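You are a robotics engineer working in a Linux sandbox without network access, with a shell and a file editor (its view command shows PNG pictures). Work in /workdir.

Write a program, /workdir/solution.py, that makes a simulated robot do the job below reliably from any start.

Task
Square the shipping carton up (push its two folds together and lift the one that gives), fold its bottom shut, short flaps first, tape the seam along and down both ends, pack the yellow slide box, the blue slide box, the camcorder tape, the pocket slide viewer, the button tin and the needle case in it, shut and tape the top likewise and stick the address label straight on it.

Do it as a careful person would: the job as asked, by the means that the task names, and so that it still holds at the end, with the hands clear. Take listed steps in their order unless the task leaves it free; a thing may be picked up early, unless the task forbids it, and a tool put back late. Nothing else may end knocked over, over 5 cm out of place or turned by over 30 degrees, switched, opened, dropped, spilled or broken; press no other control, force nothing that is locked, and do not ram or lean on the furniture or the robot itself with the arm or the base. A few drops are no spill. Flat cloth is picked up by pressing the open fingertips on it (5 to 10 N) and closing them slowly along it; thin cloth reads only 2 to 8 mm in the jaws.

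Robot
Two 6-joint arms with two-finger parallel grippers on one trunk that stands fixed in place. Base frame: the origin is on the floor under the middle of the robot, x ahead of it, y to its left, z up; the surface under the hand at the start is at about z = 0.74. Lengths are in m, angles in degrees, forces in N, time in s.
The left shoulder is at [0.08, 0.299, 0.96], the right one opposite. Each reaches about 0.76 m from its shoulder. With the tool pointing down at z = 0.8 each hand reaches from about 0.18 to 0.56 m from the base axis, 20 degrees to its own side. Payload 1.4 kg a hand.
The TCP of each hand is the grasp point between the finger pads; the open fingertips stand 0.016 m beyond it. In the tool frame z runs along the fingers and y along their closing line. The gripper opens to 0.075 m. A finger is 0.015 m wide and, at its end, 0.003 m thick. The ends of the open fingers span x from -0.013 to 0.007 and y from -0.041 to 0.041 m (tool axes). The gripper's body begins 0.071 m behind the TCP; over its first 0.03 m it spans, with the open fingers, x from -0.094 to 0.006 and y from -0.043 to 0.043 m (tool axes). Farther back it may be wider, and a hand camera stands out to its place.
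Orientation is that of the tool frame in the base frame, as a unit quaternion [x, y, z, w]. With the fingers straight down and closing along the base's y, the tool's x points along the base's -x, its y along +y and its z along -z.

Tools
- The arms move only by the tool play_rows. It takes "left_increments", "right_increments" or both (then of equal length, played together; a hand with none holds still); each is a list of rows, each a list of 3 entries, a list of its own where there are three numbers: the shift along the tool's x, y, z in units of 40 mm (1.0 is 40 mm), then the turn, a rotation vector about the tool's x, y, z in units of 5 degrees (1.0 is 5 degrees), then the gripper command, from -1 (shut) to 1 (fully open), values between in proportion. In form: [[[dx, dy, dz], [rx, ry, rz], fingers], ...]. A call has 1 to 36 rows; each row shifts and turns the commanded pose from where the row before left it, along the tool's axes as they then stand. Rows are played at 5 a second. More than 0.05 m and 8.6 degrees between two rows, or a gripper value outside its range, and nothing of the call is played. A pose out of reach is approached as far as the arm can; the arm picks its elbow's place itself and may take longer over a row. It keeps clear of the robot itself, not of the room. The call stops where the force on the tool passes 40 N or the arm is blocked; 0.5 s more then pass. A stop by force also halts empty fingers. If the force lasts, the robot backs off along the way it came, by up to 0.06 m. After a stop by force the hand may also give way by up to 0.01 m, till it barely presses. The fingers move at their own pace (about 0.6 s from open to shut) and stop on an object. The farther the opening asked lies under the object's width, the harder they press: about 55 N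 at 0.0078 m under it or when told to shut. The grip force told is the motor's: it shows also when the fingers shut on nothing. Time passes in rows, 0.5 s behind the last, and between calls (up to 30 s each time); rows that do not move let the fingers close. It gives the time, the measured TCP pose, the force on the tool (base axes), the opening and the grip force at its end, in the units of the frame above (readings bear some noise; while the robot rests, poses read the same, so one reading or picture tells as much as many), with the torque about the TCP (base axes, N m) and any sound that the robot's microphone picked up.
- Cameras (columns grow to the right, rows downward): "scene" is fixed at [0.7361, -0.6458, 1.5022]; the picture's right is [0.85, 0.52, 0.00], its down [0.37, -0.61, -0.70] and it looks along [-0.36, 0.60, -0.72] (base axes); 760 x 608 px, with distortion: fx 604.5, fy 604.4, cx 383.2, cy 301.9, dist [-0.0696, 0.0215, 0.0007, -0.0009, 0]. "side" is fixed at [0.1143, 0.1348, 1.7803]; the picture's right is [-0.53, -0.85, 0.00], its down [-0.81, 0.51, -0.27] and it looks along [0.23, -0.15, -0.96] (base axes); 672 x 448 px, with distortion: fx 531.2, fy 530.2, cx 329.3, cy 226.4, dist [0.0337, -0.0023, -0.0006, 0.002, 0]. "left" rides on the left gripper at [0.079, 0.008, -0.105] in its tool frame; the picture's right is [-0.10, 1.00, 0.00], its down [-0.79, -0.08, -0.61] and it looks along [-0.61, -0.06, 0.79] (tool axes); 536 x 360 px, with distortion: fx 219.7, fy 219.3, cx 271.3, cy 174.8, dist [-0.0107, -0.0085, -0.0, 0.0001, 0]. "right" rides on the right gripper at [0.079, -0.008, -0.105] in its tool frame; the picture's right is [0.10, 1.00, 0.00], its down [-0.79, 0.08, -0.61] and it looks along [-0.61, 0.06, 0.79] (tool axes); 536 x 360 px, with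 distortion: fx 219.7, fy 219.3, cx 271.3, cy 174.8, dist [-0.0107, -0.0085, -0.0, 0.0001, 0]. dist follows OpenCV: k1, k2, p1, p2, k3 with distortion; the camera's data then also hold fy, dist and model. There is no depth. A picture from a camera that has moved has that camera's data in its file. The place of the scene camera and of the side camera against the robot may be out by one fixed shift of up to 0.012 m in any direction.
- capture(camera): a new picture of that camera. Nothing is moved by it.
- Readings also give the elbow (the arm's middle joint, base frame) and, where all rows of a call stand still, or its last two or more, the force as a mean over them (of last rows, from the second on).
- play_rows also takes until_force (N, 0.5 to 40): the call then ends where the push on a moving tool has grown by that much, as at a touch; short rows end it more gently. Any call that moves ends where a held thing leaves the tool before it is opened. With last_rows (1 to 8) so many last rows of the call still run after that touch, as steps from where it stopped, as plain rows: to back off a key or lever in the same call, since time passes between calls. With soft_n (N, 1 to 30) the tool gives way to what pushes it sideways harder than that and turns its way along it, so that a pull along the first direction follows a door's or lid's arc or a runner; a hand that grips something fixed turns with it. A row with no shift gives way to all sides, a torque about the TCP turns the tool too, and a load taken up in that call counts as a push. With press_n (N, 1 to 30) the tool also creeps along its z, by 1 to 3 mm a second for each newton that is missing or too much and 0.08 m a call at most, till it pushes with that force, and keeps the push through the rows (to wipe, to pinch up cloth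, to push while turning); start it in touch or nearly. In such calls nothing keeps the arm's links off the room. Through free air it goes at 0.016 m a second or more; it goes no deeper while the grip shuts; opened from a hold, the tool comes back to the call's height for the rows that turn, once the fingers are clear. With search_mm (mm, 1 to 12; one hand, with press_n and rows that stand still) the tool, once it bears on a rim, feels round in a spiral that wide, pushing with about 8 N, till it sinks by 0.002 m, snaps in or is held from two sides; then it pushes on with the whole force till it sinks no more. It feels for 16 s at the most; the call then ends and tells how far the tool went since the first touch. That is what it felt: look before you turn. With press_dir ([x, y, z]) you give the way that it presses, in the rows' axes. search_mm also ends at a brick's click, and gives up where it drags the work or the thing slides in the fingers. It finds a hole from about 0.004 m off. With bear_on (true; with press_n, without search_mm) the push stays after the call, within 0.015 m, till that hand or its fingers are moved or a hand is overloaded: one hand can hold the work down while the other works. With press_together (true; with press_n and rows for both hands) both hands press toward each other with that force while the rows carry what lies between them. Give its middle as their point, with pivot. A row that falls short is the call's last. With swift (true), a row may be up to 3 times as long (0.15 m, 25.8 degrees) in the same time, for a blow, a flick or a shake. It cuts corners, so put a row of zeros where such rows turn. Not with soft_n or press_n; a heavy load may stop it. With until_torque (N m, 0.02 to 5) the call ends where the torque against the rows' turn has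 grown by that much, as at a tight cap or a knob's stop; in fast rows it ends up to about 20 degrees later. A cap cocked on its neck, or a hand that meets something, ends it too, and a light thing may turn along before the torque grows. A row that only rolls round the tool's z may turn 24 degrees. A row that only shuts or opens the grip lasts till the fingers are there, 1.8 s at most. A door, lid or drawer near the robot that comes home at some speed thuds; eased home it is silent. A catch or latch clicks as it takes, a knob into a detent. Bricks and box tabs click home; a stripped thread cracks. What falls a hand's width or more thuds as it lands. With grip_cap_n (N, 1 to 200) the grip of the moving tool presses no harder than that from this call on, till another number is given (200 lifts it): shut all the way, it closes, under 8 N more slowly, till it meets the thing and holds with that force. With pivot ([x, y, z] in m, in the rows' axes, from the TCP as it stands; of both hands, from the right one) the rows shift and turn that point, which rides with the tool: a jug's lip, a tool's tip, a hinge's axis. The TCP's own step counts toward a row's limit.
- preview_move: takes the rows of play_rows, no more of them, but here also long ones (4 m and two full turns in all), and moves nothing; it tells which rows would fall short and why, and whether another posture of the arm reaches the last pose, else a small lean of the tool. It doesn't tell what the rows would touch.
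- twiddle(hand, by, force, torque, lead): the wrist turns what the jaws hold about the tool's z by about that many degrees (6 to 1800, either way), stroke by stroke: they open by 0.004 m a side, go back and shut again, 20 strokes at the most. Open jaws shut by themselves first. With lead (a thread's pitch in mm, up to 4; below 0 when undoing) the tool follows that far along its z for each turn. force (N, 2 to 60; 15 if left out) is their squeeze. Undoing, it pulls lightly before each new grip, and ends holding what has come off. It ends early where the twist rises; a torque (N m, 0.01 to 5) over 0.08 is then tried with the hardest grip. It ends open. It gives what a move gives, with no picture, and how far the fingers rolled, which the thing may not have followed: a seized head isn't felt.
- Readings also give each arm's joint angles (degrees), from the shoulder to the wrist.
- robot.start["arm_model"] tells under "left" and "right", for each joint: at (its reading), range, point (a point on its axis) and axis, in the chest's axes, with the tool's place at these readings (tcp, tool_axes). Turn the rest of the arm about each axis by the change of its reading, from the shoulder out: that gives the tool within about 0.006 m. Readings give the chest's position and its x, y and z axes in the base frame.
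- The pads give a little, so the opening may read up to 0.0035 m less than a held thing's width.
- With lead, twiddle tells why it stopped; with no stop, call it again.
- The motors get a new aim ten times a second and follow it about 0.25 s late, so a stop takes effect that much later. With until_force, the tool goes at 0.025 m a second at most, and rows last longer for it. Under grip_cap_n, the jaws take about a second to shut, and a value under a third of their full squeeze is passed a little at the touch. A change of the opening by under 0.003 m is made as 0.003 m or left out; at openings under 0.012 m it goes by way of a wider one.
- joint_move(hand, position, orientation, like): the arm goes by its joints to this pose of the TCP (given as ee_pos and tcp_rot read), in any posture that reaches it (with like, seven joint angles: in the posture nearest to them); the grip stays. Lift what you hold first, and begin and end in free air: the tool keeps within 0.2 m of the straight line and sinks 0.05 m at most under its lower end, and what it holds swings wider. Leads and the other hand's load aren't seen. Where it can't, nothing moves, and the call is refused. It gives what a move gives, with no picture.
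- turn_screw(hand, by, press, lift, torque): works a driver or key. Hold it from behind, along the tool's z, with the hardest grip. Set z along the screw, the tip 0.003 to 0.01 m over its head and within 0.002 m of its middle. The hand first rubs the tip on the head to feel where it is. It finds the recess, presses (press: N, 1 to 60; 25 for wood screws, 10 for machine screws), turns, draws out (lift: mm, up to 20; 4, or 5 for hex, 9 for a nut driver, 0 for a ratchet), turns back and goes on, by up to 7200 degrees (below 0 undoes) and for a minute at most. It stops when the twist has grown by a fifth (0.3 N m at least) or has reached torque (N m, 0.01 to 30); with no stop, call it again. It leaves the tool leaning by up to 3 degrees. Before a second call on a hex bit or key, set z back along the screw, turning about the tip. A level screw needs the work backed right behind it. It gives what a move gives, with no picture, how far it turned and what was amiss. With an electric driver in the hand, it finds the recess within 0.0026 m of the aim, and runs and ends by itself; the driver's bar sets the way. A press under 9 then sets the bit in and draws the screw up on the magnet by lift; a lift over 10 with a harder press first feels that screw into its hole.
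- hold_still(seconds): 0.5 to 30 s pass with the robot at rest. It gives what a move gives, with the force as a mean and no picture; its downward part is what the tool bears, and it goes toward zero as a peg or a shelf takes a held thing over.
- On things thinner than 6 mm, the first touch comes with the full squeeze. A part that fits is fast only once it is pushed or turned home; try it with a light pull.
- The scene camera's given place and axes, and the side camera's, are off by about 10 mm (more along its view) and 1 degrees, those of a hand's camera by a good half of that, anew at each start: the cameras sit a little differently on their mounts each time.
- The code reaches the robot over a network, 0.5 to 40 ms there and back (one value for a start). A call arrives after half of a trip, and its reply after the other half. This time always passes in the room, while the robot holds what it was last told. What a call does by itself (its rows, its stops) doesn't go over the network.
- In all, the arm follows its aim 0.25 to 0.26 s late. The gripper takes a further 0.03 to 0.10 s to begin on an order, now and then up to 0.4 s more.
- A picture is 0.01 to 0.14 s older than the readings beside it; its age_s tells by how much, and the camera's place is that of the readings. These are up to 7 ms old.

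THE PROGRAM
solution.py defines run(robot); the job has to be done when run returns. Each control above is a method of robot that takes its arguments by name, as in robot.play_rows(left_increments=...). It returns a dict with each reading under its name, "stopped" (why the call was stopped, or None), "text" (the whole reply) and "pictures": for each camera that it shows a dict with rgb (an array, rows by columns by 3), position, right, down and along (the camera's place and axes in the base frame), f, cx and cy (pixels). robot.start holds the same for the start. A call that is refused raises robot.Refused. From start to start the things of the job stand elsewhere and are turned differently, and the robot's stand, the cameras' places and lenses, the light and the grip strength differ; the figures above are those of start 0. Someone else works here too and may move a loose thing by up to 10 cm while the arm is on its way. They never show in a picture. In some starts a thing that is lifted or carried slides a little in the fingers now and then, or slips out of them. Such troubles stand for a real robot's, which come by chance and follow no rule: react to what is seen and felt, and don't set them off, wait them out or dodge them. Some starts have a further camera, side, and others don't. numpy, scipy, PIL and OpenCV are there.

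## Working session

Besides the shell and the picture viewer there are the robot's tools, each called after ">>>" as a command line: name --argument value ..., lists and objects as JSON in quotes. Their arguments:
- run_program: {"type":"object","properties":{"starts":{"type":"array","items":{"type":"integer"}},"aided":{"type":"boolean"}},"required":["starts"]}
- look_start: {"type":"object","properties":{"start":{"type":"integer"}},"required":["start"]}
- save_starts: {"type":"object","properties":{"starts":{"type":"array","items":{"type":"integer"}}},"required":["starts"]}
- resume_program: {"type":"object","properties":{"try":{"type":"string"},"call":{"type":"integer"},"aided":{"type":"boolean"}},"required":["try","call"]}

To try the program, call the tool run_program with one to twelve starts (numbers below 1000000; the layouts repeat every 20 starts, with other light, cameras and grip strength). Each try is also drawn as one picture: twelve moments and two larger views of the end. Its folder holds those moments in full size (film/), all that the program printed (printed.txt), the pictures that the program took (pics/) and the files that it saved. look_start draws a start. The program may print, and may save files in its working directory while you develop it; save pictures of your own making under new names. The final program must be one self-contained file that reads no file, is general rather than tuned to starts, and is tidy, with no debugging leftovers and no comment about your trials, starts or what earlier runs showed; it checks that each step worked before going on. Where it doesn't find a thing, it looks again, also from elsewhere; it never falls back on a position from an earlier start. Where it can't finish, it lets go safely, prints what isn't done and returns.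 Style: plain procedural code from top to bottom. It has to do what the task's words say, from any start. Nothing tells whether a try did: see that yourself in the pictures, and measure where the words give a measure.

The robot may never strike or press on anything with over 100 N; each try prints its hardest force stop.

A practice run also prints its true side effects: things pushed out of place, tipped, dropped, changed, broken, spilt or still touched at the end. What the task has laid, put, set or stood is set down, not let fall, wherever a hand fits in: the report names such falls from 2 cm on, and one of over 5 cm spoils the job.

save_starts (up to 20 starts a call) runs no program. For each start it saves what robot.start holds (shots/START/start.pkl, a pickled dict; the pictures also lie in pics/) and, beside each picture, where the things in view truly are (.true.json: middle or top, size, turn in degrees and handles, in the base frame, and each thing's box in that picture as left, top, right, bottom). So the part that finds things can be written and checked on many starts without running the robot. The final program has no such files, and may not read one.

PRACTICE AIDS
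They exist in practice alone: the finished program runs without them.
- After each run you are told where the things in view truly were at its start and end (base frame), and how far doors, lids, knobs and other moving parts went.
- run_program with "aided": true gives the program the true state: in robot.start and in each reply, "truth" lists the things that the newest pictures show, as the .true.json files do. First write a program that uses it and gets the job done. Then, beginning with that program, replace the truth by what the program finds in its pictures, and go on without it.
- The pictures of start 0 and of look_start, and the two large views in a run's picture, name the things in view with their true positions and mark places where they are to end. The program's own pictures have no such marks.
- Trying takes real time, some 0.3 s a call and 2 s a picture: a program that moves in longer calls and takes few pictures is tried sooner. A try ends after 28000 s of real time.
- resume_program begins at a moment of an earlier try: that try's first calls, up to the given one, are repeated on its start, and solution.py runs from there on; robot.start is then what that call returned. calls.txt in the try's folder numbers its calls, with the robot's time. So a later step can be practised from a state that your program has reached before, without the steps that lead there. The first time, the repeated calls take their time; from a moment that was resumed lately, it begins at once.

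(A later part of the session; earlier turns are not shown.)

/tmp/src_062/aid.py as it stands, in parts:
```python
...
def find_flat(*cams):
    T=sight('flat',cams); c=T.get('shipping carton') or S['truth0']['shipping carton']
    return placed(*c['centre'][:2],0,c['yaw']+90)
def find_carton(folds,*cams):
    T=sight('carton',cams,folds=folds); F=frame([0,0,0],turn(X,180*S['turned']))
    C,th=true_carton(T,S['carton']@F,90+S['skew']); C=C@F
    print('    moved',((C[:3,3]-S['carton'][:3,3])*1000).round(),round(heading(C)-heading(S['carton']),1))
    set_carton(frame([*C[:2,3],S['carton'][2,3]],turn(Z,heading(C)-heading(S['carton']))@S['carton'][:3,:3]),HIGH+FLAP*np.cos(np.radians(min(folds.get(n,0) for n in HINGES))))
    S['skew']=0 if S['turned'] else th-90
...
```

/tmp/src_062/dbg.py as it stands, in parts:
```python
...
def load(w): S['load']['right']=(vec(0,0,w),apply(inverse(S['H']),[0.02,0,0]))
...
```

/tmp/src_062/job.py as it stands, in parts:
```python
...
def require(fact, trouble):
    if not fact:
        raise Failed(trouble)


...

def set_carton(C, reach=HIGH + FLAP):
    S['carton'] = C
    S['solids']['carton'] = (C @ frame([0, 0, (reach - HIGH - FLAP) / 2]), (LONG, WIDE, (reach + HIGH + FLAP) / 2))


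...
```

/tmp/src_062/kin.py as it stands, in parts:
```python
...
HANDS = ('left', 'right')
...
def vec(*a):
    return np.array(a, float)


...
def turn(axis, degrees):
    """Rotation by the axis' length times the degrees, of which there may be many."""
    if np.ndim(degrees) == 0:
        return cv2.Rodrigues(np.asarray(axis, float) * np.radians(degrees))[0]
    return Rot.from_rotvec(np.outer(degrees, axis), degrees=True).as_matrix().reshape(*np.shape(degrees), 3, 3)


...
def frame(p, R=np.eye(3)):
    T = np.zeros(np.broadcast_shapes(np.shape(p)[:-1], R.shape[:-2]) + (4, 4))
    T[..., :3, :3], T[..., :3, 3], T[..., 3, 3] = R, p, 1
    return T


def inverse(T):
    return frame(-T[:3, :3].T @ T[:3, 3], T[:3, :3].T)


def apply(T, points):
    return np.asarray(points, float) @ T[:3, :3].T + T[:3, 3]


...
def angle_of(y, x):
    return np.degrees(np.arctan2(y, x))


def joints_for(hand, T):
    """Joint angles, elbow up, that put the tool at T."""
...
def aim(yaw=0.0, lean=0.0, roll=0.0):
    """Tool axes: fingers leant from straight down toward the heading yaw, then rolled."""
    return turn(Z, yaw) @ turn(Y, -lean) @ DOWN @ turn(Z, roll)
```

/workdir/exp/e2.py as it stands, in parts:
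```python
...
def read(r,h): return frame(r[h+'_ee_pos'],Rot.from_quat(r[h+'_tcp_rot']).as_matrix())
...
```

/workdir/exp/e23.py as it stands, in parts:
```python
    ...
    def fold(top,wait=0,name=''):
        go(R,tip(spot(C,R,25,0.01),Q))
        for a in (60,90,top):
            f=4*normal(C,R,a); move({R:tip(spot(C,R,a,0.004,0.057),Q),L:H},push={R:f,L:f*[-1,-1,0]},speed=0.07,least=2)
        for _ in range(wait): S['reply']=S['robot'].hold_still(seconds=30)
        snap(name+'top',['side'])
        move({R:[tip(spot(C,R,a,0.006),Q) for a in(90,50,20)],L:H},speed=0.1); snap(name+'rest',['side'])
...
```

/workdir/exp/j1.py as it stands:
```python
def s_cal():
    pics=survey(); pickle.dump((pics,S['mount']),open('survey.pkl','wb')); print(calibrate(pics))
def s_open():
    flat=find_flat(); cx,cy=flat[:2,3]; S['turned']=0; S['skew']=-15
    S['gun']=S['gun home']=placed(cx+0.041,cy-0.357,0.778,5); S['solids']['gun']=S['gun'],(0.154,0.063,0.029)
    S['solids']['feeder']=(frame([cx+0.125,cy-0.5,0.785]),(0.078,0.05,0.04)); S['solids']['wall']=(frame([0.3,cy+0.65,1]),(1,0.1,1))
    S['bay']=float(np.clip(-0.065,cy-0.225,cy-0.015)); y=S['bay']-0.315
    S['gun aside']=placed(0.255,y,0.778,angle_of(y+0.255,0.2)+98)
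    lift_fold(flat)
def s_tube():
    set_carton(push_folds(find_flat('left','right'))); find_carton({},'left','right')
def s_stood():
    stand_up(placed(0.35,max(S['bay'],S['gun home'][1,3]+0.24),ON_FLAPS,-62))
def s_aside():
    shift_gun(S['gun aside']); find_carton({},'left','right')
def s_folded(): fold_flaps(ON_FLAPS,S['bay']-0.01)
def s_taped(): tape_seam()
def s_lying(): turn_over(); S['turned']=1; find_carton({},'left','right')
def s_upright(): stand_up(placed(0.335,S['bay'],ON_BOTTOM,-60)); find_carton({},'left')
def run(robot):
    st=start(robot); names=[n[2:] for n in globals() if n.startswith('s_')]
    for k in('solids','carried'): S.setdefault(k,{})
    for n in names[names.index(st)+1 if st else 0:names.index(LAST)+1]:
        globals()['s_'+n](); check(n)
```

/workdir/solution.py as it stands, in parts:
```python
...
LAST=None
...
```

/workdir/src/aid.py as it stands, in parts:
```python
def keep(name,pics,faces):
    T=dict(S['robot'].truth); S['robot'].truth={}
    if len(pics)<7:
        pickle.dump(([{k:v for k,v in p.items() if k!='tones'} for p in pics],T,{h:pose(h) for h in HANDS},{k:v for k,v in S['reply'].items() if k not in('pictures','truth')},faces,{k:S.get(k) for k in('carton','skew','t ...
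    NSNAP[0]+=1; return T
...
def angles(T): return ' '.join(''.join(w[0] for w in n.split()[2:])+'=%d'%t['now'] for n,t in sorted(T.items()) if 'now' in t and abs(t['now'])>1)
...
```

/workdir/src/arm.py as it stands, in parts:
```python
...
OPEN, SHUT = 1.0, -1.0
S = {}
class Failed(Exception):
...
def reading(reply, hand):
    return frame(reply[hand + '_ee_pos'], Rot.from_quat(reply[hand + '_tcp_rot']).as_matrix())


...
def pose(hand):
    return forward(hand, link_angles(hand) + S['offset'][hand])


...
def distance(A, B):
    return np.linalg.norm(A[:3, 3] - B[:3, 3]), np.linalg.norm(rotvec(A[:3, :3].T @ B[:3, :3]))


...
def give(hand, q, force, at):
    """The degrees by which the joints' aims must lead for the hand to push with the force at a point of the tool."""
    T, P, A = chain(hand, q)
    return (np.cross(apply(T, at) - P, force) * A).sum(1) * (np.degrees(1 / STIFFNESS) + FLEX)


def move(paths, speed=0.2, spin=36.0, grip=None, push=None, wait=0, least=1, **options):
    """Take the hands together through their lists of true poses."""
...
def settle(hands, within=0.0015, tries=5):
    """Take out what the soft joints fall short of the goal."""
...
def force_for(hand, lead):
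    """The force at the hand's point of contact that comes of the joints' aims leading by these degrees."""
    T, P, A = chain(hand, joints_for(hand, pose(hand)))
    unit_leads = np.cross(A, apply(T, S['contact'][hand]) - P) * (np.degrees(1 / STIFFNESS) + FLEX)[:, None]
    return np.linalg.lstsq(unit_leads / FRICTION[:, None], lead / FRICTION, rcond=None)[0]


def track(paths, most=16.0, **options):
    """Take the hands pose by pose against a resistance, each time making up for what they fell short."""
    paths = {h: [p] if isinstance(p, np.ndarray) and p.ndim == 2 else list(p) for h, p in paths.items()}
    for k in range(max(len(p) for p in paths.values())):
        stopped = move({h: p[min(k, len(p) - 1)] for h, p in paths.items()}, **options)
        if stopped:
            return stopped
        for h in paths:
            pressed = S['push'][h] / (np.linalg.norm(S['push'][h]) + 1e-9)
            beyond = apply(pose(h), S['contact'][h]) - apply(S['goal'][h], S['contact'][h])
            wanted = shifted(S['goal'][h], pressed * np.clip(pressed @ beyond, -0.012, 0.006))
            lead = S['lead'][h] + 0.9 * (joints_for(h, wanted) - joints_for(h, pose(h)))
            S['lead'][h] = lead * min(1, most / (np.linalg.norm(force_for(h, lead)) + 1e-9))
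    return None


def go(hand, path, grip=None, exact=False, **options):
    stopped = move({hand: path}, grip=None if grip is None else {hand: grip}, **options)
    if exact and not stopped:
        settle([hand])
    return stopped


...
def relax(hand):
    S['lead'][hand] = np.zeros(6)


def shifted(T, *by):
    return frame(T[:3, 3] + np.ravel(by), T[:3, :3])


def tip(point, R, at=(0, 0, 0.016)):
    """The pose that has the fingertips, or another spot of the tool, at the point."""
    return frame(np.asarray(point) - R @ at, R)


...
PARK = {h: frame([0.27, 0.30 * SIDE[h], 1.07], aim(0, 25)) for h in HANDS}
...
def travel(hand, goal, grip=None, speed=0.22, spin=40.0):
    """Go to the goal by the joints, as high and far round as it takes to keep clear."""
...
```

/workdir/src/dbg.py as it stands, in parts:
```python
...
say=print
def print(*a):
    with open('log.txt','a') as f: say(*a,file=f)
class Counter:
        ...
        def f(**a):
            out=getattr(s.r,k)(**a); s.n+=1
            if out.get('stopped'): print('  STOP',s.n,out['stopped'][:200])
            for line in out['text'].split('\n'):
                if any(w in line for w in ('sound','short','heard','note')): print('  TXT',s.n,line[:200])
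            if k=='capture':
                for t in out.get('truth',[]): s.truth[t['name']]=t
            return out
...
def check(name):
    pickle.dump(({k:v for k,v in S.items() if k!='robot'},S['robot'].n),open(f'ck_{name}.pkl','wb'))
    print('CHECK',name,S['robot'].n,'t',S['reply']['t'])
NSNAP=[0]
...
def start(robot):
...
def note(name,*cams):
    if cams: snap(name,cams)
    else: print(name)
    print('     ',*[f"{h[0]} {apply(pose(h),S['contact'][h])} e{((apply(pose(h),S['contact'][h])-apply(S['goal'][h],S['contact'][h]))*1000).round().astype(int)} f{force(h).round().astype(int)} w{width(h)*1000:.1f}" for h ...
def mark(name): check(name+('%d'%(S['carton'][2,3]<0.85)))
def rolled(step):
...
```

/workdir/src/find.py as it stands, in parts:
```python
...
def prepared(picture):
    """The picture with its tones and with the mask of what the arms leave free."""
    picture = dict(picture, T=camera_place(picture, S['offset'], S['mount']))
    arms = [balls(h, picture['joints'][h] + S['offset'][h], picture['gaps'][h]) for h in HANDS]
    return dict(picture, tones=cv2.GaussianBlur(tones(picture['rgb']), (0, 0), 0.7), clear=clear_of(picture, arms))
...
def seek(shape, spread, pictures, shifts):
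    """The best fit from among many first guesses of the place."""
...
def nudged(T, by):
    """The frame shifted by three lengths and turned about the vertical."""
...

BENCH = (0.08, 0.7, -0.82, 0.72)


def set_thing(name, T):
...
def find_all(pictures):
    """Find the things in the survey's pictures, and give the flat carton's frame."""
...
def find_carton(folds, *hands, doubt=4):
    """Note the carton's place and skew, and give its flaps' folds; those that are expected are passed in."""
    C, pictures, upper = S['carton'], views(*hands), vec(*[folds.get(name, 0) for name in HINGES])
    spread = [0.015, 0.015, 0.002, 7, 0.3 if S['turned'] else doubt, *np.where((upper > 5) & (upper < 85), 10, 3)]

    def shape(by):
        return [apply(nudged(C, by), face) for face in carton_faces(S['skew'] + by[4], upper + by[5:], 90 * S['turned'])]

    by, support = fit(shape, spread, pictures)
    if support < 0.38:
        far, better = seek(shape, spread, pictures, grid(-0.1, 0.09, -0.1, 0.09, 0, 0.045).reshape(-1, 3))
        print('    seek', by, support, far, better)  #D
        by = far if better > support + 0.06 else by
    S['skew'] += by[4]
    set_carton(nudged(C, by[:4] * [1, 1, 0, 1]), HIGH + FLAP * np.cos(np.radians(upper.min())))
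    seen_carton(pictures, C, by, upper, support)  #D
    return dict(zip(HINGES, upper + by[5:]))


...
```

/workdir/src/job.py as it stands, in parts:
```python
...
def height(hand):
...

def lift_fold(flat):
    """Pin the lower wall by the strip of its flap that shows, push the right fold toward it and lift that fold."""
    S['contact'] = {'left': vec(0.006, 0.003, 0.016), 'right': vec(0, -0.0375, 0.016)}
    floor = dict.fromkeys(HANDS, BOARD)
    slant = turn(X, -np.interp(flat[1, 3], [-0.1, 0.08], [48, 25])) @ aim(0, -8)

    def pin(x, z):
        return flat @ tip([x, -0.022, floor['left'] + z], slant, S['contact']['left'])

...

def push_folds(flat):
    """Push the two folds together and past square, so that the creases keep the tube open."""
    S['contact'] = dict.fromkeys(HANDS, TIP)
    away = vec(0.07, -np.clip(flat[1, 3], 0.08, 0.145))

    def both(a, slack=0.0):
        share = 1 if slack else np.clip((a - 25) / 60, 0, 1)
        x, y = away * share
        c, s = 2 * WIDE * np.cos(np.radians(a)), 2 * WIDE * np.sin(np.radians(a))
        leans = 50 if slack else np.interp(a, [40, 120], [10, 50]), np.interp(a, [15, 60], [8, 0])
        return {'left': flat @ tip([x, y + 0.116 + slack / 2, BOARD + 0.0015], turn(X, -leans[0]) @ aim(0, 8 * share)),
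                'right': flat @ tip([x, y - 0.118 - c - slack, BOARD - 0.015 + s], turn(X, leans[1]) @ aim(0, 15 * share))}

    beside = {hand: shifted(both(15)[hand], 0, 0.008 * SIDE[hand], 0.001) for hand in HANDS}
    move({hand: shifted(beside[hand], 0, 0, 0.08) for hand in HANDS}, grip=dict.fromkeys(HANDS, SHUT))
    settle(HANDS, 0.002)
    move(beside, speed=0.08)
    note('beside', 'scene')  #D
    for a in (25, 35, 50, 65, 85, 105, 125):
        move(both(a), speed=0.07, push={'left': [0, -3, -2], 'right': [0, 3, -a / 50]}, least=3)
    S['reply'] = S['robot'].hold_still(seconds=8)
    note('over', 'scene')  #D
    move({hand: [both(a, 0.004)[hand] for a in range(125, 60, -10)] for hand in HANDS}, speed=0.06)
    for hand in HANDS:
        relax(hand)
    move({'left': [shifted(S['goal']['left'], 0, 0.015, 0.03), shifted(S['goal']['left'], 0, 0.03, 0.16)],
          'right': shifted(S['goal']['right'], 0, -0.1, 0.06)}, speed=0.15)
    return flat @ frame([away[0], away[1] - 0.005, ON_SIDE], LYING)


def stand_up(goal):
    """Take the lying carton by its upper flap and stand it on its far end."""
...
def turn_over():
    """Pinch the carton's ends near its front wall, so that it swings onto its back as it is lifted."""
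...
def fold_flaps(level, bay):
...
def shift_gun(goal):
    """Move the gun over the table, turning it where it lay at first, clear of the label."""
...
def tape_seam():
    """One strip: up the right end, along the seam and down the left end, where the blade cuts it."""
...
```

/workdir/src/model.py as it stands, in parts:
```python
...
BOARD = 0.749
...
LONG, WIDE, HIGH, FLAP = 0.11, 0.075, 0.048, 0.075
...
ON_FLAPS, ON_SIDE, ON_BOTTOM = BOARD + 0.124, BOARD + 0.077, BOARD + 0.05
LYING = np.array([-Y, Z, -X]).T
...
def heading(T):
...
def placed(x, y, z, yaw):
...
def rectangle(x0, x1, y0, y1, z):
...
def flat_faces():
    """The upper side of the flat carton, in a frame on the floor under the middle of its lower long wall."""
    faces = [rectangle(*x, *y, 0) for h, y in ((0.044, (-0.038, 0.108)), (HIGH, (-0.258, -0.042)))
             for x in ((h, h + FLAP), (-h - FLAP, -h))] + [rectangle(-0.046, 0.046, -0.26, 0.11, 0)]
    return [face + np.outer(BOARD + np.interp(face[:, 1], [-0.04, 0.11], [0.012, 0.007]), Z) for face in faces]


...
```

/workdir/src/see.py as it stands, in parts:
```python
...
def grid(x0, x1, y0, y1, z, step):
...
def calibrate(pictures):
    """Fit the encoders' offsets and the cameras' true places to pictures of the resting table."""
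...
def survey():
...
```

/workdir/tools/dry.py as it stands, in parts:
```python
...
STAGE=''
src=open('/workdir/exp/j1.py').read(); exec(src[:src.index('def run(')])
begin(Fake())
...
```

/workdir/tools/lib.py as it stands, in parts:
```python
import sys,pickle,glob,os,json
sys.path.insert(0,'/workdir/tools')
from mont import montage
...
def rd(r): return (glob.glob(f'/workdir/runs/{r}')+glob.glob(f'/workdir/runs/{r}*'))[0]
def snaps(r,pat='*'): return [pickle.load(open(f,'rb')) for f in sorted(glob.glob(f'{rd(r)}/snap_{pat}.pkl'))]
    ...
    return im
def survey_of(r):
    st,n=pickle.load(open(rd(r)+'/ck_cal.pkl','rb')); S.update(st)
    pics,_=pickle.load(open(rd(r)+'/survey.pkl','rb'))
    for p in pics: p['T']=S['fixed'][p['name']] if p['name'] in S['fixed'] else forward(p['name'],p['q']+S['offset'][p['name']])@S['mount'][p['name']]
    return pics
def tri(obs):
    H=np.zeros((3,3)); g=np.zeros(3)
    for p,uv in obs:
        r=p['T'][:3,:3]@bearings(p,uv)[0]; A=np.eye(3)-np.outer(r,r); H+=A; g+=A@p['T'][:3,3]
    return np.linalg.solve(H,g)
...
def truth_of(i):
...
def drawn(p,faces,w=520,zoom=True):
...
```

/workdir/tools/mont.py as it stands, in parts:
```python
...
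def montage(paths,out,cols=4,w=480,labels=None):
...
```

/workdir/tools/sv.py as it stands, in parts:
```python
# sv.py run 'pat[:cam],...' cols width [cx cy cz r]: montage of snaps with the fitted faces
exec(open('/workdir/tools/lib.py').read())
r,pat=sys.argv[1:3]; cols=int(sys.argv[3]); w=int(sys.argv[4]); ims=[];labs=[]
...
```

```bash
cd /workdir && cat > /tmp/ed.py <<'E'
import sys; sys.path.insert(0,'/workdir/tools')
from rep import rep
rep('arm','''def track(''','''def pushing(hand):
    """The force with which the hand pushes, by how far its joints trail their aims."""
    q = joints_for(hand, reading(S['reply'], hand))
    return force_for(hand, joints_for(hand, S['command'][hand]) - q - give(hand, q, *S['load'][hand]))


def track(''')
s=open('/workdir/src/job.py').read()
a=s.index('def lift_fold('); b=s.index('def push_folds(')
s=s[:a]+'''def press_down(hand, T, force):
    go(hand, T, speed=0.03)
    go(hand, T, push={hand: -force * Z}, least=3)
    return height(hand)


def lift_fold(flat, sweep):
    """Pin the lower wall by the strip of its flap that shows, push the right fold toward it and lift that fold."""
    S['contact'] = {'left': vec(0.006, 0.003, 0.016), 'right': vec(0, -0.0375, 0.016)}
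    floor = dict.fromkeys(HANDS, BOARD)
    slant = turn(X, -np.interp(flat[1, 3], [-0.1, 0.08], [48, 25])) @ aim(0, -8)

    def pin(x, z):
        return flat @ tip([x, -0.012, floor['left'] + z], slant, S['contact']['left'])

    def pad(y, z, lean):
        return flat @ tip([0.111, y, floor['right'] + z], turn(X, lean) @ aim(), S['contact']['right'])

    travel('left', pin(0.143, 0.035), SHUT)
    travel('right', pad(-0.266, 0.07, 8), OPEN)
    first, flat = flat, find_flat(flat)
    if distance(first, flat)[0] > 0.015:
        return flat
    settle(HANDS, 0.002)
    go('right', pad(-0.267, 0.02, 8), speed=0.1, exact=True)
    floor['right'] = press_down('right', pad(-0.267, 0, 9), 4)
    floor['left'] = press_down('left', pin(0.143, 0), 16)
    go('left', pin(0.143, 0), least=2)
    for x in (0.141, 0.137, 0.132, 0.127, 0.122, 0.118, 0.115):
        track({'left': pin(x, sweep)})
        print('sweep', x, apply(inverse(flat) @ pose('left'), S['contact']['left']) - floor['left'] * Z)  #D
    rise = press_down('left', pin(0.113, 0.002), 16) - floor['left']
    print('rise', round(rise, 4), apply(inverse(flat) @ pose('left'), S['contact']['left']), floor)  #D
    for y in (-0.26, -0.256, -0.252, -0.25, -0.25, -0.25, -0.25):
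        track({'right': pad(y, 0.002, 17)}, most=7)
        note('test')  #D
        if pushing('right')[1] > 4.5:
            break
    note('pin', 'left', 'right', 'scene')  #D
    if rise < 0.0055 and pushing('right')[1] > 3:
        relax('right')
        arc = [(a, -0.107 - 0.147 * np.cos(np.radians(a)), 0.147 * np.sin(np.radians(a)) - 0.003)
               for a in (2, 6, 12, 20, 30, 40, 50, 58)]
        for a, y, z in arc:
            move({'left': S['goal']['left'], 'right': pad(y, z, min(28, 15 + a))}, speed=0.05, least=3,
                 push={'left': [-1, -5, -16], 'right': [0, 5 if a < 3 else 7, 0]})
        note('lifted', 'scene')  #D
        move({'left': S['goal']['left'], 'right': [pad(y - 0.006, z, 28) for _, y, z in arc[:2:-1]]}, speed=0.06,
             push={'left': [0, 0, -16]})
    relax('right')
    go('right', [shifted(S['goal']['right'], 0, -0.018, 0.004), pad(-0.275, 0.11, 10)], speed=0.1)
    go('left', S['goal']['left'], least=3)
    relax('left')
    go('left', [pin(0.125, 0.02), pin(0.125, 0.09)], speed=0.1)
    return flat


def square_up(flat):
    """Open the flat carton into a tube that lies on its front wall."""
    S['skew'] = -88
    for sweep in (0.0075, 0.0075, 0.009, 0.0065, 0.008):
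        flat = find_flat(lift_fold(flat, sweep))
        if S['skew'] > -80:
            mark('open')  #D
            return push_folds(flat)
    raise Failed('the flat carton would not open')


'''+s[b:]
s=s.replace("    return flat @ frame([away[0], away[1] - 0.005, ON_SIDE], LYING)\n","""    S['skew'] = -5
    set_carton(flat @ frame([*away, ON_SIDE], LYING))
    find_carton({}, *HANDS, doubt=10)
    require(abs(S['skew']) < 25, 'the carton did not stay square')
""")
open('/workdir/src/job.py','w').write(s)
rep('find','''def set_carton(''','''def find_flat(flat):
    """The frame of the carton that lies flat or a little open; its skew is noted."""
    pictures = views(*HANDS)

    def shape(by):
        lift = np.sin(np.radians(abs(by[4]))) * Z + (1 - np.cos(np.radians(by[4]))) * Y
        return [apply(nudged(flat, by), face + np.outer(np.minimum(LONG - face[:, 1], 2 * WIDE), lift))
                for face in flat_faces()]

    spread = (0.012, 0.012, 0.002, 3, 5)
    by, support = max((fit(shape, spread, pictures, guess=vec(0, 0, 0, 0, a)) for a in (1, 16)), key=lambda f: f[1])
    if support < 0.25:
        by, support = max((by, support), seek(shape, spread, pictures, ROUND_ABOUT), key=lambda f: f[1])
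    S['skew'] = abs(by[4]) - 88
    seen_flat(pictures, shape(by), by, support)  #D
    return nudged(flat, by[:4] * [1, 1, 0, 1])


def set_carton(''',"grid(-0.1, 0.09, -0.1, 0.09, 0, 0.045).reshape(-1, 3))","ROUND_ABOUT)",
"BENCH = (0.08, 0.7, -0.82, 0.72)\n","BENCH = (0.08, 0.7, -0.82, 0.72)\nROUND_ABOUT = grid(-0.1, 0.09, -0.1, 0.09, 0, 0.045).reshape(-1, 3)\n")
rep('model',"""             for x in ((h, h + FLAP), (-h - FLAP, -h))] + [rectangle(-0.046, 0.046, -0.26, 0.11, 0)]""",
"""             for x in ((h, h + FLAP), (-h - FLAP, -h), (-h, h))]""")
open('/workdir/src/aid.py','a').write('''def seen_flat(pics,faces,by,support):
    T=keep('flat',pics,faces); print(NSNAP[0]-1,'flat by',(by[:3]*1000).round(),by[3:].round(1),'s%.2f'%support,T.get('shipping carton',{}).get('centre'),angles(T))
''')
rep('dbg',"def mark(name): check(name+('%d'%(S['carton'][2,3]<0.85)))","def mark(name): check(name+'%d'%S['turned'])")
open('/workdir/exp/j1.py','w').write('''def s_cal():
    pics=survey(); pickle.dump(pics,open('survey.pkl','wb')); print(calibrate(pics)); t=time.process_time()
    S['flat']=flat=find_all(pics); cx,cy=flat[:2,3]; S['turned']=0; print('cpu',time.process_time()-t)
    S['gun home']=S['things']['tape gun']
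    S['solids']['wall']=(frame([0.3,cy+0.65,1]),(1,0.1,1))
    S['bay']=float(np.clip(-0.065,cy-0.225,cy-0.015)); y=S['bay']-0.315
    S['gun aside']=placed(0.255,y,0.778,angle_of(y+0.255,0.2)+98)
def s_tube(): square_up(S['flat'])
def s_stood():
    stand_up(placed(0.35,max(S['bay'],S['gun home'][1,3]+0.24),ON_FLAPS,-62))
def s_aside():
    shift_gun(S['gun aside']); find_carton({},'left','right')
def s_folded(): fold_flaps(ON_FLAPS,S['bay']-0.01)
def s_taped(): tape_seam()
def s_lying(): turn_over(); S['turned']=1; S['skew']=0; find_carton({},'left','right')
def s_upright(): stand_up(placed(0.335,S['bay'],ON_BOTTOM,-60)); find_carton({},'left')
def run(robot):
    st=start(robot); names=[n[2:] for n in globals() if n.startswith('s_')]
    try:
        for n in names[names.index(st)+1 if st else 0:names.index(LAST)+1]:
            globals()['s_'+n](); check(n)
    except Failed as e:
        import traceback; say('FAILED',n,e); print(traceback.format_exc()); note('failed','scene','left','right')
''')
s=open('/workdir/tools/lib.py').read()
a=s.index('def survey_of'); b=s.index('def tri(')
s=s[:a]+'''def survey_of(r):
    st,n=pickle.load(open(rd(r)+'/ck_cal.pkl','rb')); S.update(st); S.setdefault('things',{})
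    pics=pickle.load(open(rd(r)+'/survey.pkl','rb'))
    if isinstance(pics,tuple):
        pics=pics[0]; S['mount'].update(S['fixed'])
        for p in pics: p['joints']={h:p['q'] if h==p['name'] else joints_for(h,PARK[h]) for h in HANDS}; p['gaps']=dict.fromkeys(HANDS,0.075)
    return pics
'''+s[b:]
open('/workdir/tools/lib.py','w').write(s)
E
python3 /tmp/ed.py; cat > /tmp/a.py <<'E'
exec(open('/workdir/tools/lib.py').read())
import time
def saw(n,p,G,*s): print(n,G[:3,3],round(heading(G),1),np.round(s,2))
ims=[]
def seen_flat(p,faces,by,s): print('   flat',(by[:3]*1000).round(1),by[3:].round(1),round(s,2)); ims.extend(drawn(q,faces,400) for q in p)
for r in (9,8,1,14):
    pics=survey_of(f'059_start{r}'); t=time.time(); F=find_all(pics); print(r,truth_of(r)['shipping carton']['centre'],time.time()-t)
    for P,T,Q,rep in snaps(f'059_start{r}')[:4]:
        if len(P)<3: continue
        for p in P: p['joints']={h:joints_for(h,Q[h])-S['offset'][h] for h in HANDS}; p['gaps']={h:rep[h+'_width'] for h in HANDS}
        def views(*h): return [prepared(p) for p in P if p['name']!='side']
        t=time.time(); find_flat(F); print(time.time()-t)
montage(ims,'/workdir/v/m.png',3,400)
E
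python3 /tmp/a.py
```

```text
yellow slide box [0.457 0.246 0.761] 82.5 [0.86 0.84]
blue slide box [0.484 0.41  0.761] 75.2 [0.88 0.77]
camcorder tape [0.308 0.255 0.756] -4.2 [0.88 0.81]
needle case [0.305 0.424 0.759] 63.1 [0.83 0.85]
button tin [0.212 0.344 0.763] 99.2 [0.86 0.86]
pocket slide viewer [0.216 0.256 0.765] -86.4 [0.9  0.78]
tape gun [ 0.364 -0.281  0.773] 8.1 [0.89 0.79]
address label [ 0.439 -0.418  0.818] 3.7 [0.92 0.63]
flat [ 0.308  0.074 -0.001] 3.2 [0.35]
9 [0.31, 0.06, 0.751] 18.378346920013428
yellow slide box [0.503 0.123 0.761] 15.1 [0.86 0.84]
blue slide box [0.417 0.276 0.762] 165.0 [0.89 0.71]
camcorder tape [0.313 0.244 0.757] 97.3 [0.87 0.76]
needle case [0.322 0.081 0.758] 14.4 [0.8 0.8]
button tin [0.24  0.17  0.764] 150.1 [0.83 0.87]
pocket slide viewer [0.226 0.086 0.768] -90.0 [0.87 0.78]
tape gun [ 0.345 -0.456  0.778] 4.6 [0.88 0.83]
address label [ 0.413 -0.597  0.823] 0.4 [0.94 0.62]
flat [ 0.308 -0.101  0.   ] 0.4 [0.32]
8 [0.314, -0.102, 0.751] 19.9088876247406
yellow slide box [0.427 0.312 0.762] 1.9 [0.89 0.87]
blue slide box [0.452 0.425 0.762] 69.9 [0.89 0.84]
camcorder tape [0.317 0.308 0.757] 1.4 [0.92 0.82]
needle case [0.297 0.435 0.758] 149.3 [0.82 0.85]
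button tin [0.209 0.394 0.763] 100.6 [0.87 0.89]
pocket slide viewer [0.211 0.306 0.766] -88.4 [0.92 0.81]
tape gun [ 0.346 -0.234  0.778] 7.0 [0.86 0.82]
address label [ 0.419 -0.372  0.823] 2.3 [0.94 0.73]
flat [0.299 0.123 0.   ] 1.8 [0.35]
1 [0.305, 0.116, 0.751] 15.399636268615723
   flat [-3.6  0.9 -1.4] [0.9 0.1] 0.44
0.16046500205993652
   flat [-4.5  0.6 -2.5] [ 1.1 15.7] 0.4
0.159271240234375
yellow slide box [0.528 0.302 0.76 ] 117.1 [0.82 0.66]
blue slide box [0.477 0.391 0.761] 170.0 [0.93 0.76]
camcorder tape [0.33  0.235 0.757] 1.4 [0.88 0.78]
needle case [0.337 0.382 0.758] 103.8 [0.84 0.81]
button tin [0.26  0.314 0.762] -29.9 [0.85 0.89]
pocket slide viewer [0.225 0.233 0.765] -88.6 [0.88 0.78]
tape gun [ 0.359 -0.311  0.777] 6.7 [0.86 0.79]
address label [ 0.43  -0.45   0.823] 2.4 [0.94 0.61]
flat [ 0.312  0.047 -0.002] 1.8 [0.29]
14 [0.313, 0.042, 0.751] 15.275591135025024
   flat [1.  0.4 0.4] [-0.4  0.6] 0.4
0.25450944900512695
   flat [ 0.8 -2.3 -0.8] [-0.7 17.1] 0.36
0.2739999294281006
```

View /workdir/v/m.png

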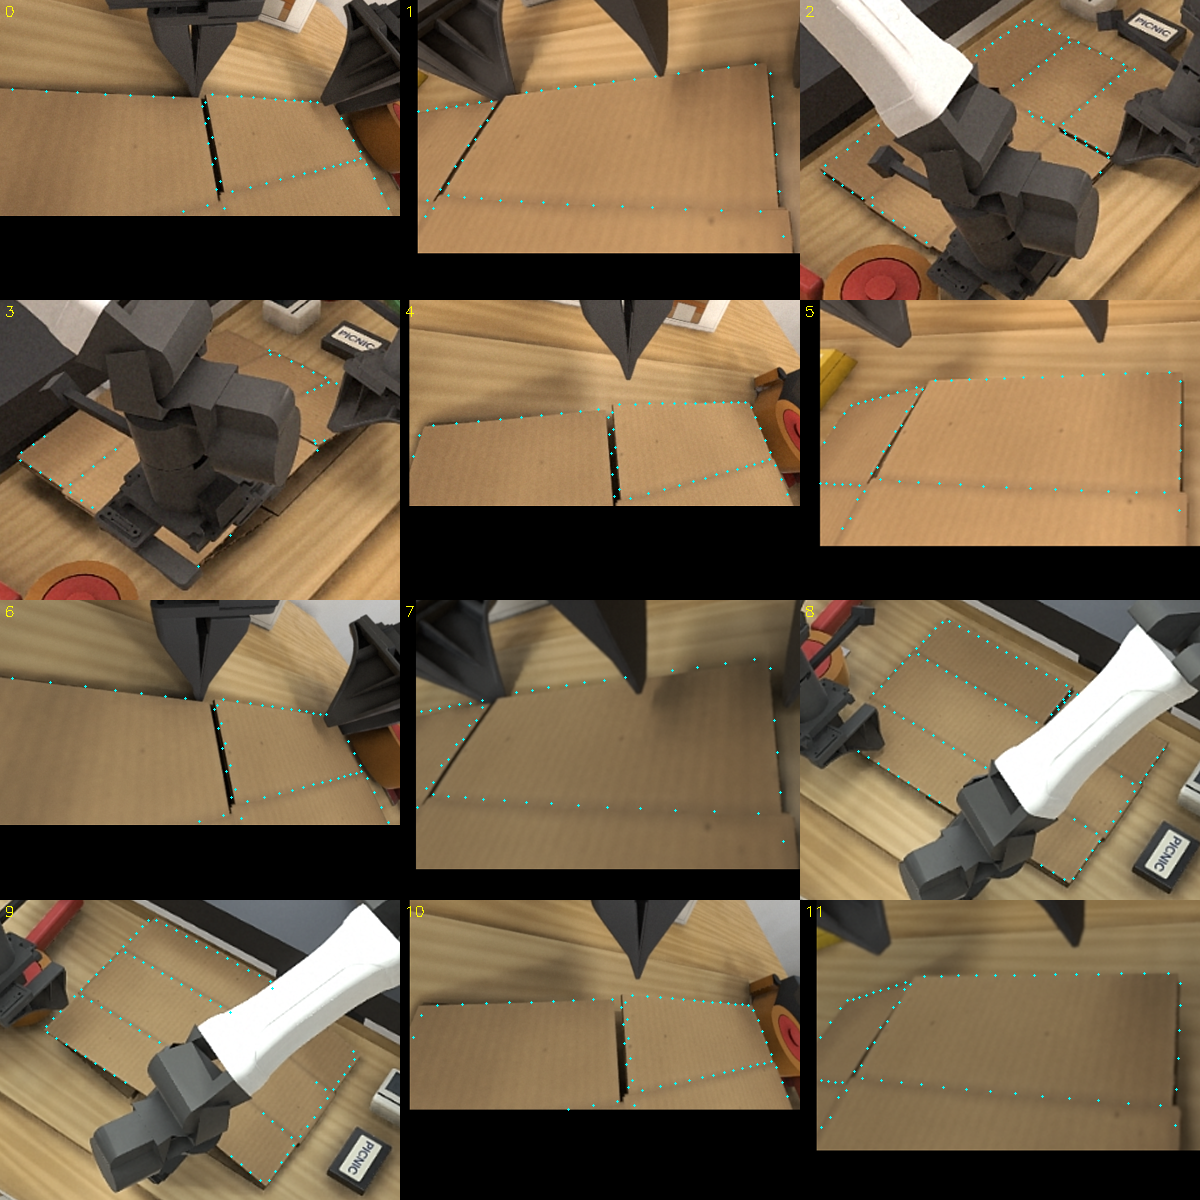

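```bash
cd /workdir && LAST=folded python3 tools/mk.py exp/j1.py
```

```text
(no output)
```

>>> run_program --starts '[14,1,8,9]' --aided true

```text
start 14: the program crashed; ended at 280 s after 223 calls; force stops 0; side effects: keep carton left bottom is still touched; keep carton front bottom is still touched; keep carton right bottom is still touched; picture: runs/063_start14/film.png
truly, at the start (base frame, m): shipping carton middle [0.313, 0.042, 0.751], turned -90.0 degrees; yellow slide box middle [0.533, 0.291, 0.762], turned 116.0 degrees; shipping carton inside top [0.271, 0.042, 0.827], turned -90.0 degrees; blue slide box middle [0.485, 0.381, 0.764], turned 169.0 degrees; camcorder tape middle [0.336, 0.228, 0.758], turned 0.0 degrees; pocket slide viewer middle [0.231, 0.227, 0.766], turned -90.0 degrees; button tin middle [0.268, 0.307, 0.762], turned -74.0 degrees; needle case middle [0.345, 0.374, 0.759], turned 103.0 degrees; address label middle [0.421, -0.457, 0.824], turned -90.0 degrees; shipping carton back bottom flap middle [0.227, -0.108, 0.76], turned to 0.0 degrees (shut 90.0, open 0.0); shipping carton back wall middle [0.314, -0.107, 0.76], turned to 178.0 degrees (shut 90.0, open 0.0); shipping carton front bottom flap middle [0.226, 0.042, 0.751], turned to 0.0 degrees (shut 90.0, open 0.0); packing board middle [0.343, -0.062, 0.744], turned -90.0 degrees; shipping carton left bottom flap middle [0.23, 0.077, 0.757], turned to 0.0 degrees (shut 90.0, open 0.0); shipping carton left wall middle [0.312, 0.078, 0.757], turned to 2.0 degrees (shut 90.0, open 0.0); shipping carton right bottom flap middle [0.232, -0.143, 0.753], turned to -0.0 degrees (shut 90.0, open 0.0)
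truly, at the end (base frame, m): shipping carton middle [0.268, -0.137, 0.935], turned -74.0 degrees; yellow slide box middle [0.533, 0.291, 0.762], turned 115.0 degrees; shipping carton inside top [0.342, -0.111, 0.973], turned -74.0 degrees; blue slide box middle [0.485, 0.381, 0.764], turned 169.0 degrees; camcorder tape middle [0.336, 0.228, 0.758], turned 0.0 degrees; pocket slide viewer middle [0.231, 0.227, 0.766], turned -90.0 degrees; button tin middle [0.268, 0.307, 0.762], turned -74.0 degrees; needle case middle [0.345, 0.374, 0.759], turned 103.0 degrees; address label middle [0.421, -0.457, 0.824], turned -90.0 degrees; shipping carton left bottom flap middle [0.273, -0.09, 1.013], turned to 4.0 degrees (shut 90.0, open 0.0); shipping carton back bottom flap middle [0.341, -0.26, 1.033], turned to -1.5 degrees (shut 90.0, open 0.0); shipping carton front bottom flap middle [0.267, -0.129, 1.021], turned to -3.3 degrees (shut 90.0, open 0.0); shipping carton right bottom flap middle [0.334, -0.3, 1.033], turned to 2.0 degrees (shut 90.0, open 0.0); shipping carton left wall middle [0.274, -0.097, 0.931], turned to 10.4 degrees (shut 90.0, open 0.0); shipping carton back wall middle [0.339, -0.269, 0.947], turned to 169.5 degrees (shut 90.0, open 0.0); shipping carton right wall middle [0.332, -0.309, 0.951], turned to 10.4 degrees (shut 90.0, open 0.0)
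truly, parts that move: shipping carton back bottom flap turns from 90 (shut) to 0 (open) degrees: 0 at the start, -8 to 0 on the way, -1.5 at the end; shipping carton back wall turns from 90 (shut) to 0 (open) degrees: 178 at the start, 45 to 178 on the way, 169.5 at the end; shipping carton front bottom flap turns from 90 (shut) to 0 (open) degrees: 0 at the start, -3.8 to 0.6 on the way, -3.3 at the end; shipping carton left bottom flap turns from 90 (shut) to 0 (open) degrees: 0 at the start, -0.2 to 9.9 on the way, 4 at the end; shipping carton left wall turns from 90 (shut) to 0 (open) degrees: 2 at the start, 2 to 135 on the way, 10.4 at the end; shipping carton right bottom flap turns from 90 (shut) to 0 (open) degrees: -0 at the start, -0 to 40.3 on the way, 2 at the end; shipping carton right wall turns from 90 (shut) to 0 (open) degrees: 2 at the start, 2 to 135 on the way, 10.4 at the end; shipping carton left top flap turns from 90 (shut) to 0 (open) degrees: 0 at the start, 0 to 3.1 on the way, 0.7 at the end
Traceback (most recent call last):
  File "solution.py", line 1457, in run
    globals()['s_'+n](); check(n)
    ~~~~~~~~~~~~~~~~~^^
  File "solution.py", line 1449, in s_folded
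    def s_folded(): fold_flaps(ON_FLAPS,S['bay']-0.01)
                    ~~~~~~~~~~^^^^^^^^^^^^^^^^^^^^^^^^
  File "solution.py", line 1198, in fold_flaps
    go('right', iron(0.088), speed=0.08, exact=True)
    ~~^^^^^^^^^^^^^^^^^^^^^^^^^^^^^^^^^^^^^^^^^^^^^^
  File "solution.py", line 301, in go
    stopped = move({hand: path}, grip=None if grip is None else {hand: grip}, **options)
  File "solution.py", line 252, in move
    stopped = play(commands, **options)
  File "solution.py", line 200, in play
    anchor(hand)
    ~~~~~~^^^^^^
  File "solution.py", line 211, in anchor
    S['reply'] = S['robot'].joint_move(hand=hand, position=T[:3, 3].tolist(), like=S['reply'][hand + '_joint angles'],
                 ~~~~~~~~~~~~~~~~~~~~~^^^^^^^^^^^^^^^^^^^^^^^^^^^^^^^^^^^^^^^^^^^^^^^^^^^^^^^^^^^^^^^^^^^^^^^^^^^^^^^^
  File "solution.py", line 1342, in f
    out=getattr(s.r,k)(**a); s.n+=1
Refused: it found no way there; nothing moved

start 1: the program ran to its end; ended at 354 s after 283 calls; force stops 0; side effects: keep carton is still touched; keep carton left top is still touched; keep carton front bottom is still touched; picture: runs/063_start1/film.png
truly, at the start (base frame, m): shipping carton middle [0.305, 0.116, 0.751], turned -90.0 degrees; yellow slide box middle [0.44, 0.301, 0.764], turned 0.0 degrees; shipping carton inside top [0.263, 0.116, 0.827], turned -90.0 degrees; blue slide box middle [0.47, 0.415, 0.764], turned -111.0 degrees; camcorder tape middle [0.33, 0.301, 0.758], turned 0.0 degrees; pocket slide viewer middle [0.225, 0.301, 0.766], turned -90.0 degrees; button tin middle [0.225, 0.389, 0.762], turned -90.0 degrees; needle case middle [0.314, 0.428, 0.759], turned -31.0 degrees; address label middle [0.411, -0.384, 0.824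], turned -90.0 degrees; shipping carton back wall middle [0.306, -0.034, 0.76], turned to 178.0 degrees (shut 90.0, open 0.0); shipping carton back bottom flap middle [0.219, -0.034, 0.76], turned to 0.0 degrees (shut 90.0, open 0.0); packing board middle [0.335, 0.011, 0.744], turned -90.0 degrees; shipping carton right wall middle [0.306, -0.069, 0.753], turned to 2.0 degrees (shut 90.0, open 0.0); shipping carton front bottom flap middle [0.219, 0.116, 0.751], turned to 0.0 degrees (shut 90.0, open 0.0); shipping carton right bottom flap middle [0.223, -0.069, 0.753], turned to -0.0 degrees (shut 90.0, open 0.0); shipping carton left wall middle [0.305, 0.151, 0.757], turned to 2.0 degrees (shut 90.0, open 0.0)
truly, at the end (base frame, m): shipping carton middle [0.293, 0.062, 0.883], turned -23.0 degrees; yellow slide box middle [0.44, 0.301, 0.764], turned 0.0 degrees; shipping carton inside top [0.311, 0.104, 0.808], turned -23.0 degrees; blue slide box middle [0.47, 0.415, 0.764], turned -111.0 degrees; camcorder tape middle [0.33, 0.301, 0.758], turned 0.0 degrees; pocket slide viewer middle [0.225, 0.301, 0.766], turned -90.0 degrees; button tin middle [0.225, 0.389, 0.762], turned -90.0 degrees; needle case middle [0.314, 0.428, 0.759], turned -31.0 degrees; address label middle [0.411, -0.384, 0.824], turned -90.0 degrees; shipping carton front bottom flap middle [0.307, 0.094, 0.921], turned to -107.2 degrees (shut 90.0, open 0.0); shipping carton left bottom flap middle [0.278, 0.149, 0.835], turned to 45.4 degrees (shut 90.0, open 0.0); shipping carton left wall middle [0.229, 0.093, 0.817], turned to 57.2 degrees (shut 90.0, open 0.0); shipping carton front top flap middle [0.26, -0.017, 0.879], turned to -1.1 degrees (shut 90.0, open 0.0); shipping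 carton left top flap middle [0.199, 0.016, 0.814], turned to 4.3 degrees (shut 90.0, open 0.0); shipping carton right top flap middle [0.403, -0.07, 0.815], turned to -0.2 degrees (shut 90.0, open 0.0); shipping carton back wall middle [0.371, 0.036, 0.753], turned to 122.8 degrees (shut 90.0, open 0.0)
truly, parts that move: shipping carton back wall turns from 90 (shut) to 0 (open) degrees: 178 at the start, 73.2 to 178 on the way, 122.8 at the end; shipping carton back bottom flap turns from 90 (shut) to 0 (open) degrees: 0 at the start, -9 to 0 on the way, -1.5 at the end; shipping carton right wall turns from 90 (shut) to 0 (open) degrees: 2 at the start, 2 to 135 on the way, 57.5 at the end; shipping carton front bottom flap turns from 90 (shut) to 0 (open) degrees: 0 at the start, -153.7 to 3.9 on the way, -107.2 at the end; shipping carton right bottom flap turns from 90 (shut) to 0 (open) degrees: -0 at the start, -0 to 45.6 on the way, 19.1 at the end; shipping carton left wall turns from 90 (shut) to 0 (open) degrees: 2 at the start, 2 to 135 on the way, 57.2 at the end; shipping carton left bottom flap turns from 90 (shut) to 0 (open) degrees: 0 at the start, 0 to 82.5 on the way, 45.4 at the end; shipping carton left top flap turns from 90 (shut) to 0 (open) degrees: 0 at the start, -8.2 to 4.3 on the way, 4.3 at the end

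start 8: the program ran to its end; ended at 246 s after 210 calls; force stops 0; side effects: none; picture: runs/063_start8/film.png
truly, at the start (base frame, m): shipping carton middle [0.314, -0.102, 0.751], turned -91.0 degrees; yellow slide box middle [0.517, 0.117, 0.764], turned -166.0 degrees; shipping carton inside top [0.272, -0.101, 0.827], turned -91.0 degrees; blue slide box middle [0.434, 0.268, 0.761], turned -17.0 degrees; camcorder tape middle [0.327, 0.241, 0.758], turned 96.0 degrees; pocket slide viewer middle [0.238, 0.084, 0.766], turned -91.0 degrees; button tin middle [0.254, 0.169, 0.762], turned 1.0 degrees; needle case middle [0.334, 0.078, 0.759], turned 13.0 degrees; address label middle [0.409, -0.604, 0.824], turned -91.0 degrees; shipping carton back wall middle [0.311, -0.252, 0.76], turned to 178.0 degrees (shut 90.0, open 0.0); shipping carton back top flap middle [0.398, -0.254, 0.76], turned to 0.0 degrees (shut 90.0, open 0.0); packing board middle [0.342, -0.208, 0.744], turned -91.0 degrees; shipping carton right wall middle [0.311, -0.287, 0.753], turned to 2.0 degrees (shut 90.0, open 0.0); shipping carton right top flap middle [0.393, -0.289, 0.753], turned to -0.0 degrees (shut 90.0, open 0.0); shipping carton back bottom flap middle [0.225, -0.25, 0.76], turned to 0.0 degrees (shut 90.0, open 0.0); shipping carton front top flap middle [0.4, -0.104, 0.751], turned to 0.0 degrees (shut 90.0, open 0.0)
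truly, at the end (base frame, m): shipping carton middle [0.38, -0.163, 0.751], turned -84.0 degrees; yellow slide box middle [0.517, 0.117, 0.764], turned -166.0 degrees; shipping carton inside top [0.339, -0.167, 0.827], turned -84.0 degrees; blue slide box middle [0.434, 0.269, 0.761], turned -16.0 degrees; camcorder tape middle [0.327, 0.241, 0.758], turned 96.0 degrees; pocket slide viewer middle [0.238, 0.084, 0.766], turned -91.0 degrees; button tin middle [0.254, 0.169, 0.762], turned 1.0 degrees; needle case middle [0.334, 0.078, 0.759], turned 13.0 degrees; address label middle [0.409, -0.604, 0.824], turned -91.0 degrees; shipping carton back wall middle [0.385, -0.207, 0.898], turned to 107.2 degrees (shut 90.0, open 0.0); shipping carton back bottom flap middle [0.299, -0.216, 0.897], turned to 1.6 degrees (shut 90.0, open 0.0); shipping carton back top flap middle [0.471, -0.198, 0.898], turned to -1.1 degrees (shut 90.0, open 0.0); shipping carton left wall middle [0.371, -0.074, 0.825], turned to 72.8 degrees (shut 90.0, open 0.0); shipping carton right wall middle [0.394, -0.296, 0.824], turned to 72.8 degrees (shut 90.0, open 0.0); shipping carton left bottom flap middle [0.289, -0.082, 0.825], turned to -0.1 degrees (shut 90.0, open 0.0); shipping carton right bottom flap middle [0.312, -0.305, 0.824], turned to -0.3 degrees (shut 90.0, open 0.0)
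truly, parts that move: shipping carton back wall turns from 90 (shut) to 0 (open) degrees: 178 at the start, 45.9 to 178 on the way, 107.2 at the end; shipping carton back top flap turns from 90 (shut) to 0 (open) degrees: 0 at the start, -1.1 to 0.5 on the way, -1.1 at the end; shipping carton right wall turns from 90 (shut) to 0 (open) degrees: 2 at the start, 2 to 134.1 on the way, 72.8 at the end; shipping carton right top flap turns from 90 (shut) to 0 (open) degrees: -0 at the start, -0.1 to 6.7 on the way, 1.2 at the end; shipping carton back bottom flap turns from 90 (shut) to 0 (open) degrees: 0 at the start, 0 to 10.9 on the way, 1.6 at the end; shipping carton front top flap turns from 90 (shut) to 0 (open) degrees: 0 at the start, -0.2 to 0.1 on the way, 0.1 at the end; shipping carton right bottom flap turns from 90 (shut) to 0 (open) degrees: -0 at the start, -0.3 to -0 on the way, -0.3 at the end; shipping carton left top flap turns from 90 (shut) to 0 (open) degrees: 0 at the start, -0.2 to 3.9 on the way, 1.4 at the end
FAILED stood the hand did not get hold of the lying carton

start 9: the program ran to its end; ended at 349 s after 287 calls; force stops 0; side effects: keep carton back is still touched; keep carton back bottom is still touched; picture: runs/063_start9/film.png
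truly, at the start (base frame, m): shipping carton middle [0.31, 0.06, 0.751], turned -91.0 degrees; yellow slide box middle [0.472, 0.221, 0.764], turned -101.0 degrees; shipping carton inside top [0.268, 0.06, 0.827], turned -91.0 degrees; blue slide box middle [0.51, 0.383, 0.764], turned -109.0 degrees; camcorder tape middle [0.323, 0.24, 0.758], turned 172.0 degrees; pocket slide viewer middle [0.232, 0.246, 0.766], turned -91.0 degrees; button tin middle [0.234, 0.334, 0.762], turned -91.0 degrees; needle case middle [0.332, 0.409, 0.759], turned -121.0 degrees; address label middle [0.408, -0.441, 0.824], turned -91.0 degrees; shipping carton back bottom flap middle [0.222, -0.089, 0.76], turned to 0.0 degrees (shut 90.0, open 0.0); shipping carton back wall middle [0.308, -0.09, 0.76], turned to 178.0 degrees (shut 90.0, open 0.0); shipping carton front bottom flap middle [0.224, 0.061, 0.751], turned to 0.0 degrees (shut 90.0, open 0.0); shipping carton left bottom flap middle [0.228, 0.096, 0.757], turned to 0.0 degrees (shut 90.0, open 0.0); shipping carton left wall middle [0.31, 0.095, 0.757], turned to 2.0 degrees (shut 90.0, open 0.0); packing board middle [0.339, -0.045, 0.744], turned -91.0 degrees; shipping carton right bottom flap middle [0.225, -0.124, 0.753], turned to -0.0 degrees (shut 90.0, open 0.0)
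truly, at the end (base frame, m): shipping carton middle [0.449, 0.032, 0.751], turned -69.0 degrees; yellow slide box middle [0.472, 0.221, 0.764], turned -101.0 degrees; shipping carton inside top [0.409, 0.017, 0.827], turned -69.0 degrees; blue slide box middle [0.51, 0.383, 0.764], turned -109.0 degrees; camcorder tape middle [0.323, 0.24, 0.758], turned 172.0 degrees; pocket slide viewer middle [0.232, 0.246, 0.766], turned -91.0 degrees; needle case middle [0.332, 0.409, 0.759], turned -121.0 degrees; address label middle [0.408, -0.441, 0.824], turned -91.0 degrees; shipping carton back bottom flap middle [0.368, 0.001, 0.903], turned to 2.3 degrees (shut 90.0, open 0.0); shipping carton back wall middle [0.449, 0.032, 0.904], turned to 90.0 degrees (shut 90.0, open 0.0); shipping carton left bottom flap middle [0.376, 0.083, 0.828], turned to 81.9 degrees (shut 90.0, open 0.0); shipping carton left wall middle [0.409, 0.136, 0.828], turned to 90.0 degrees (shut 90.0, open 0.0); shipping carton right bottom flap middle [0.429, -0.055, 0.827], turned to 82.1 degrees (shut 90.0, open 0.0); shipping carton back top flap middle [0.529, 0.063, 0.905], turned to -0.1 degrees (shut 90.0, open 0.0); shipping carton front bottom flap middle [0.37, 0.002, 0.764], turned to 20.5 degrees (shut 90.0, open 0.0); shipping carton right wall middle [0.488, -0.073, 0.828], turned to 90.0 degrees (shut 90.0, open 0.0)
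truly, parts that move: shipping carton back bottom flap turns from 90 (shut) to 0 (open) degrees: 0 at the start, -11.8 to 23.4 on the way, 2.3 at the end; shipping carton back wall turns from 90 (shut) to 0 (open) degrees: 178 at the start, 45 to 178 on the way, 90 at the end; shipping carton front bottom flap turns from 90 (shut) to 0 (open) degrees: 0 at the start, -4.9 to 60.4 on the way, 20.5 at the end; shipping carton left bottom flap turns from 90 (shut) to 0 (open) degrees: 0 at the start, 0 to 122.9 on the way, 81.9 at the end; shipping carton left wall turns from 90 (shut) to 0 (open) degrees: 2 at the start, 2 to 135 on the way, 90 at the end; shipping carton right bottom flap turns from 90 (shut) to 0 (open) degrees: -0 at the start, -0 to 103.4 on the way, 82.1 at the end; shipping carton right wall turns from 90 (shut) to 0 (open) degrees: 2 at the start, 2 to 135 on the way, 90 at the end; shipping carton left top flap turns from 90 (shut) to 0 (open) degrees: 0 at the start, -0.2 to 5.6 on the way, -0.2 at the end
```

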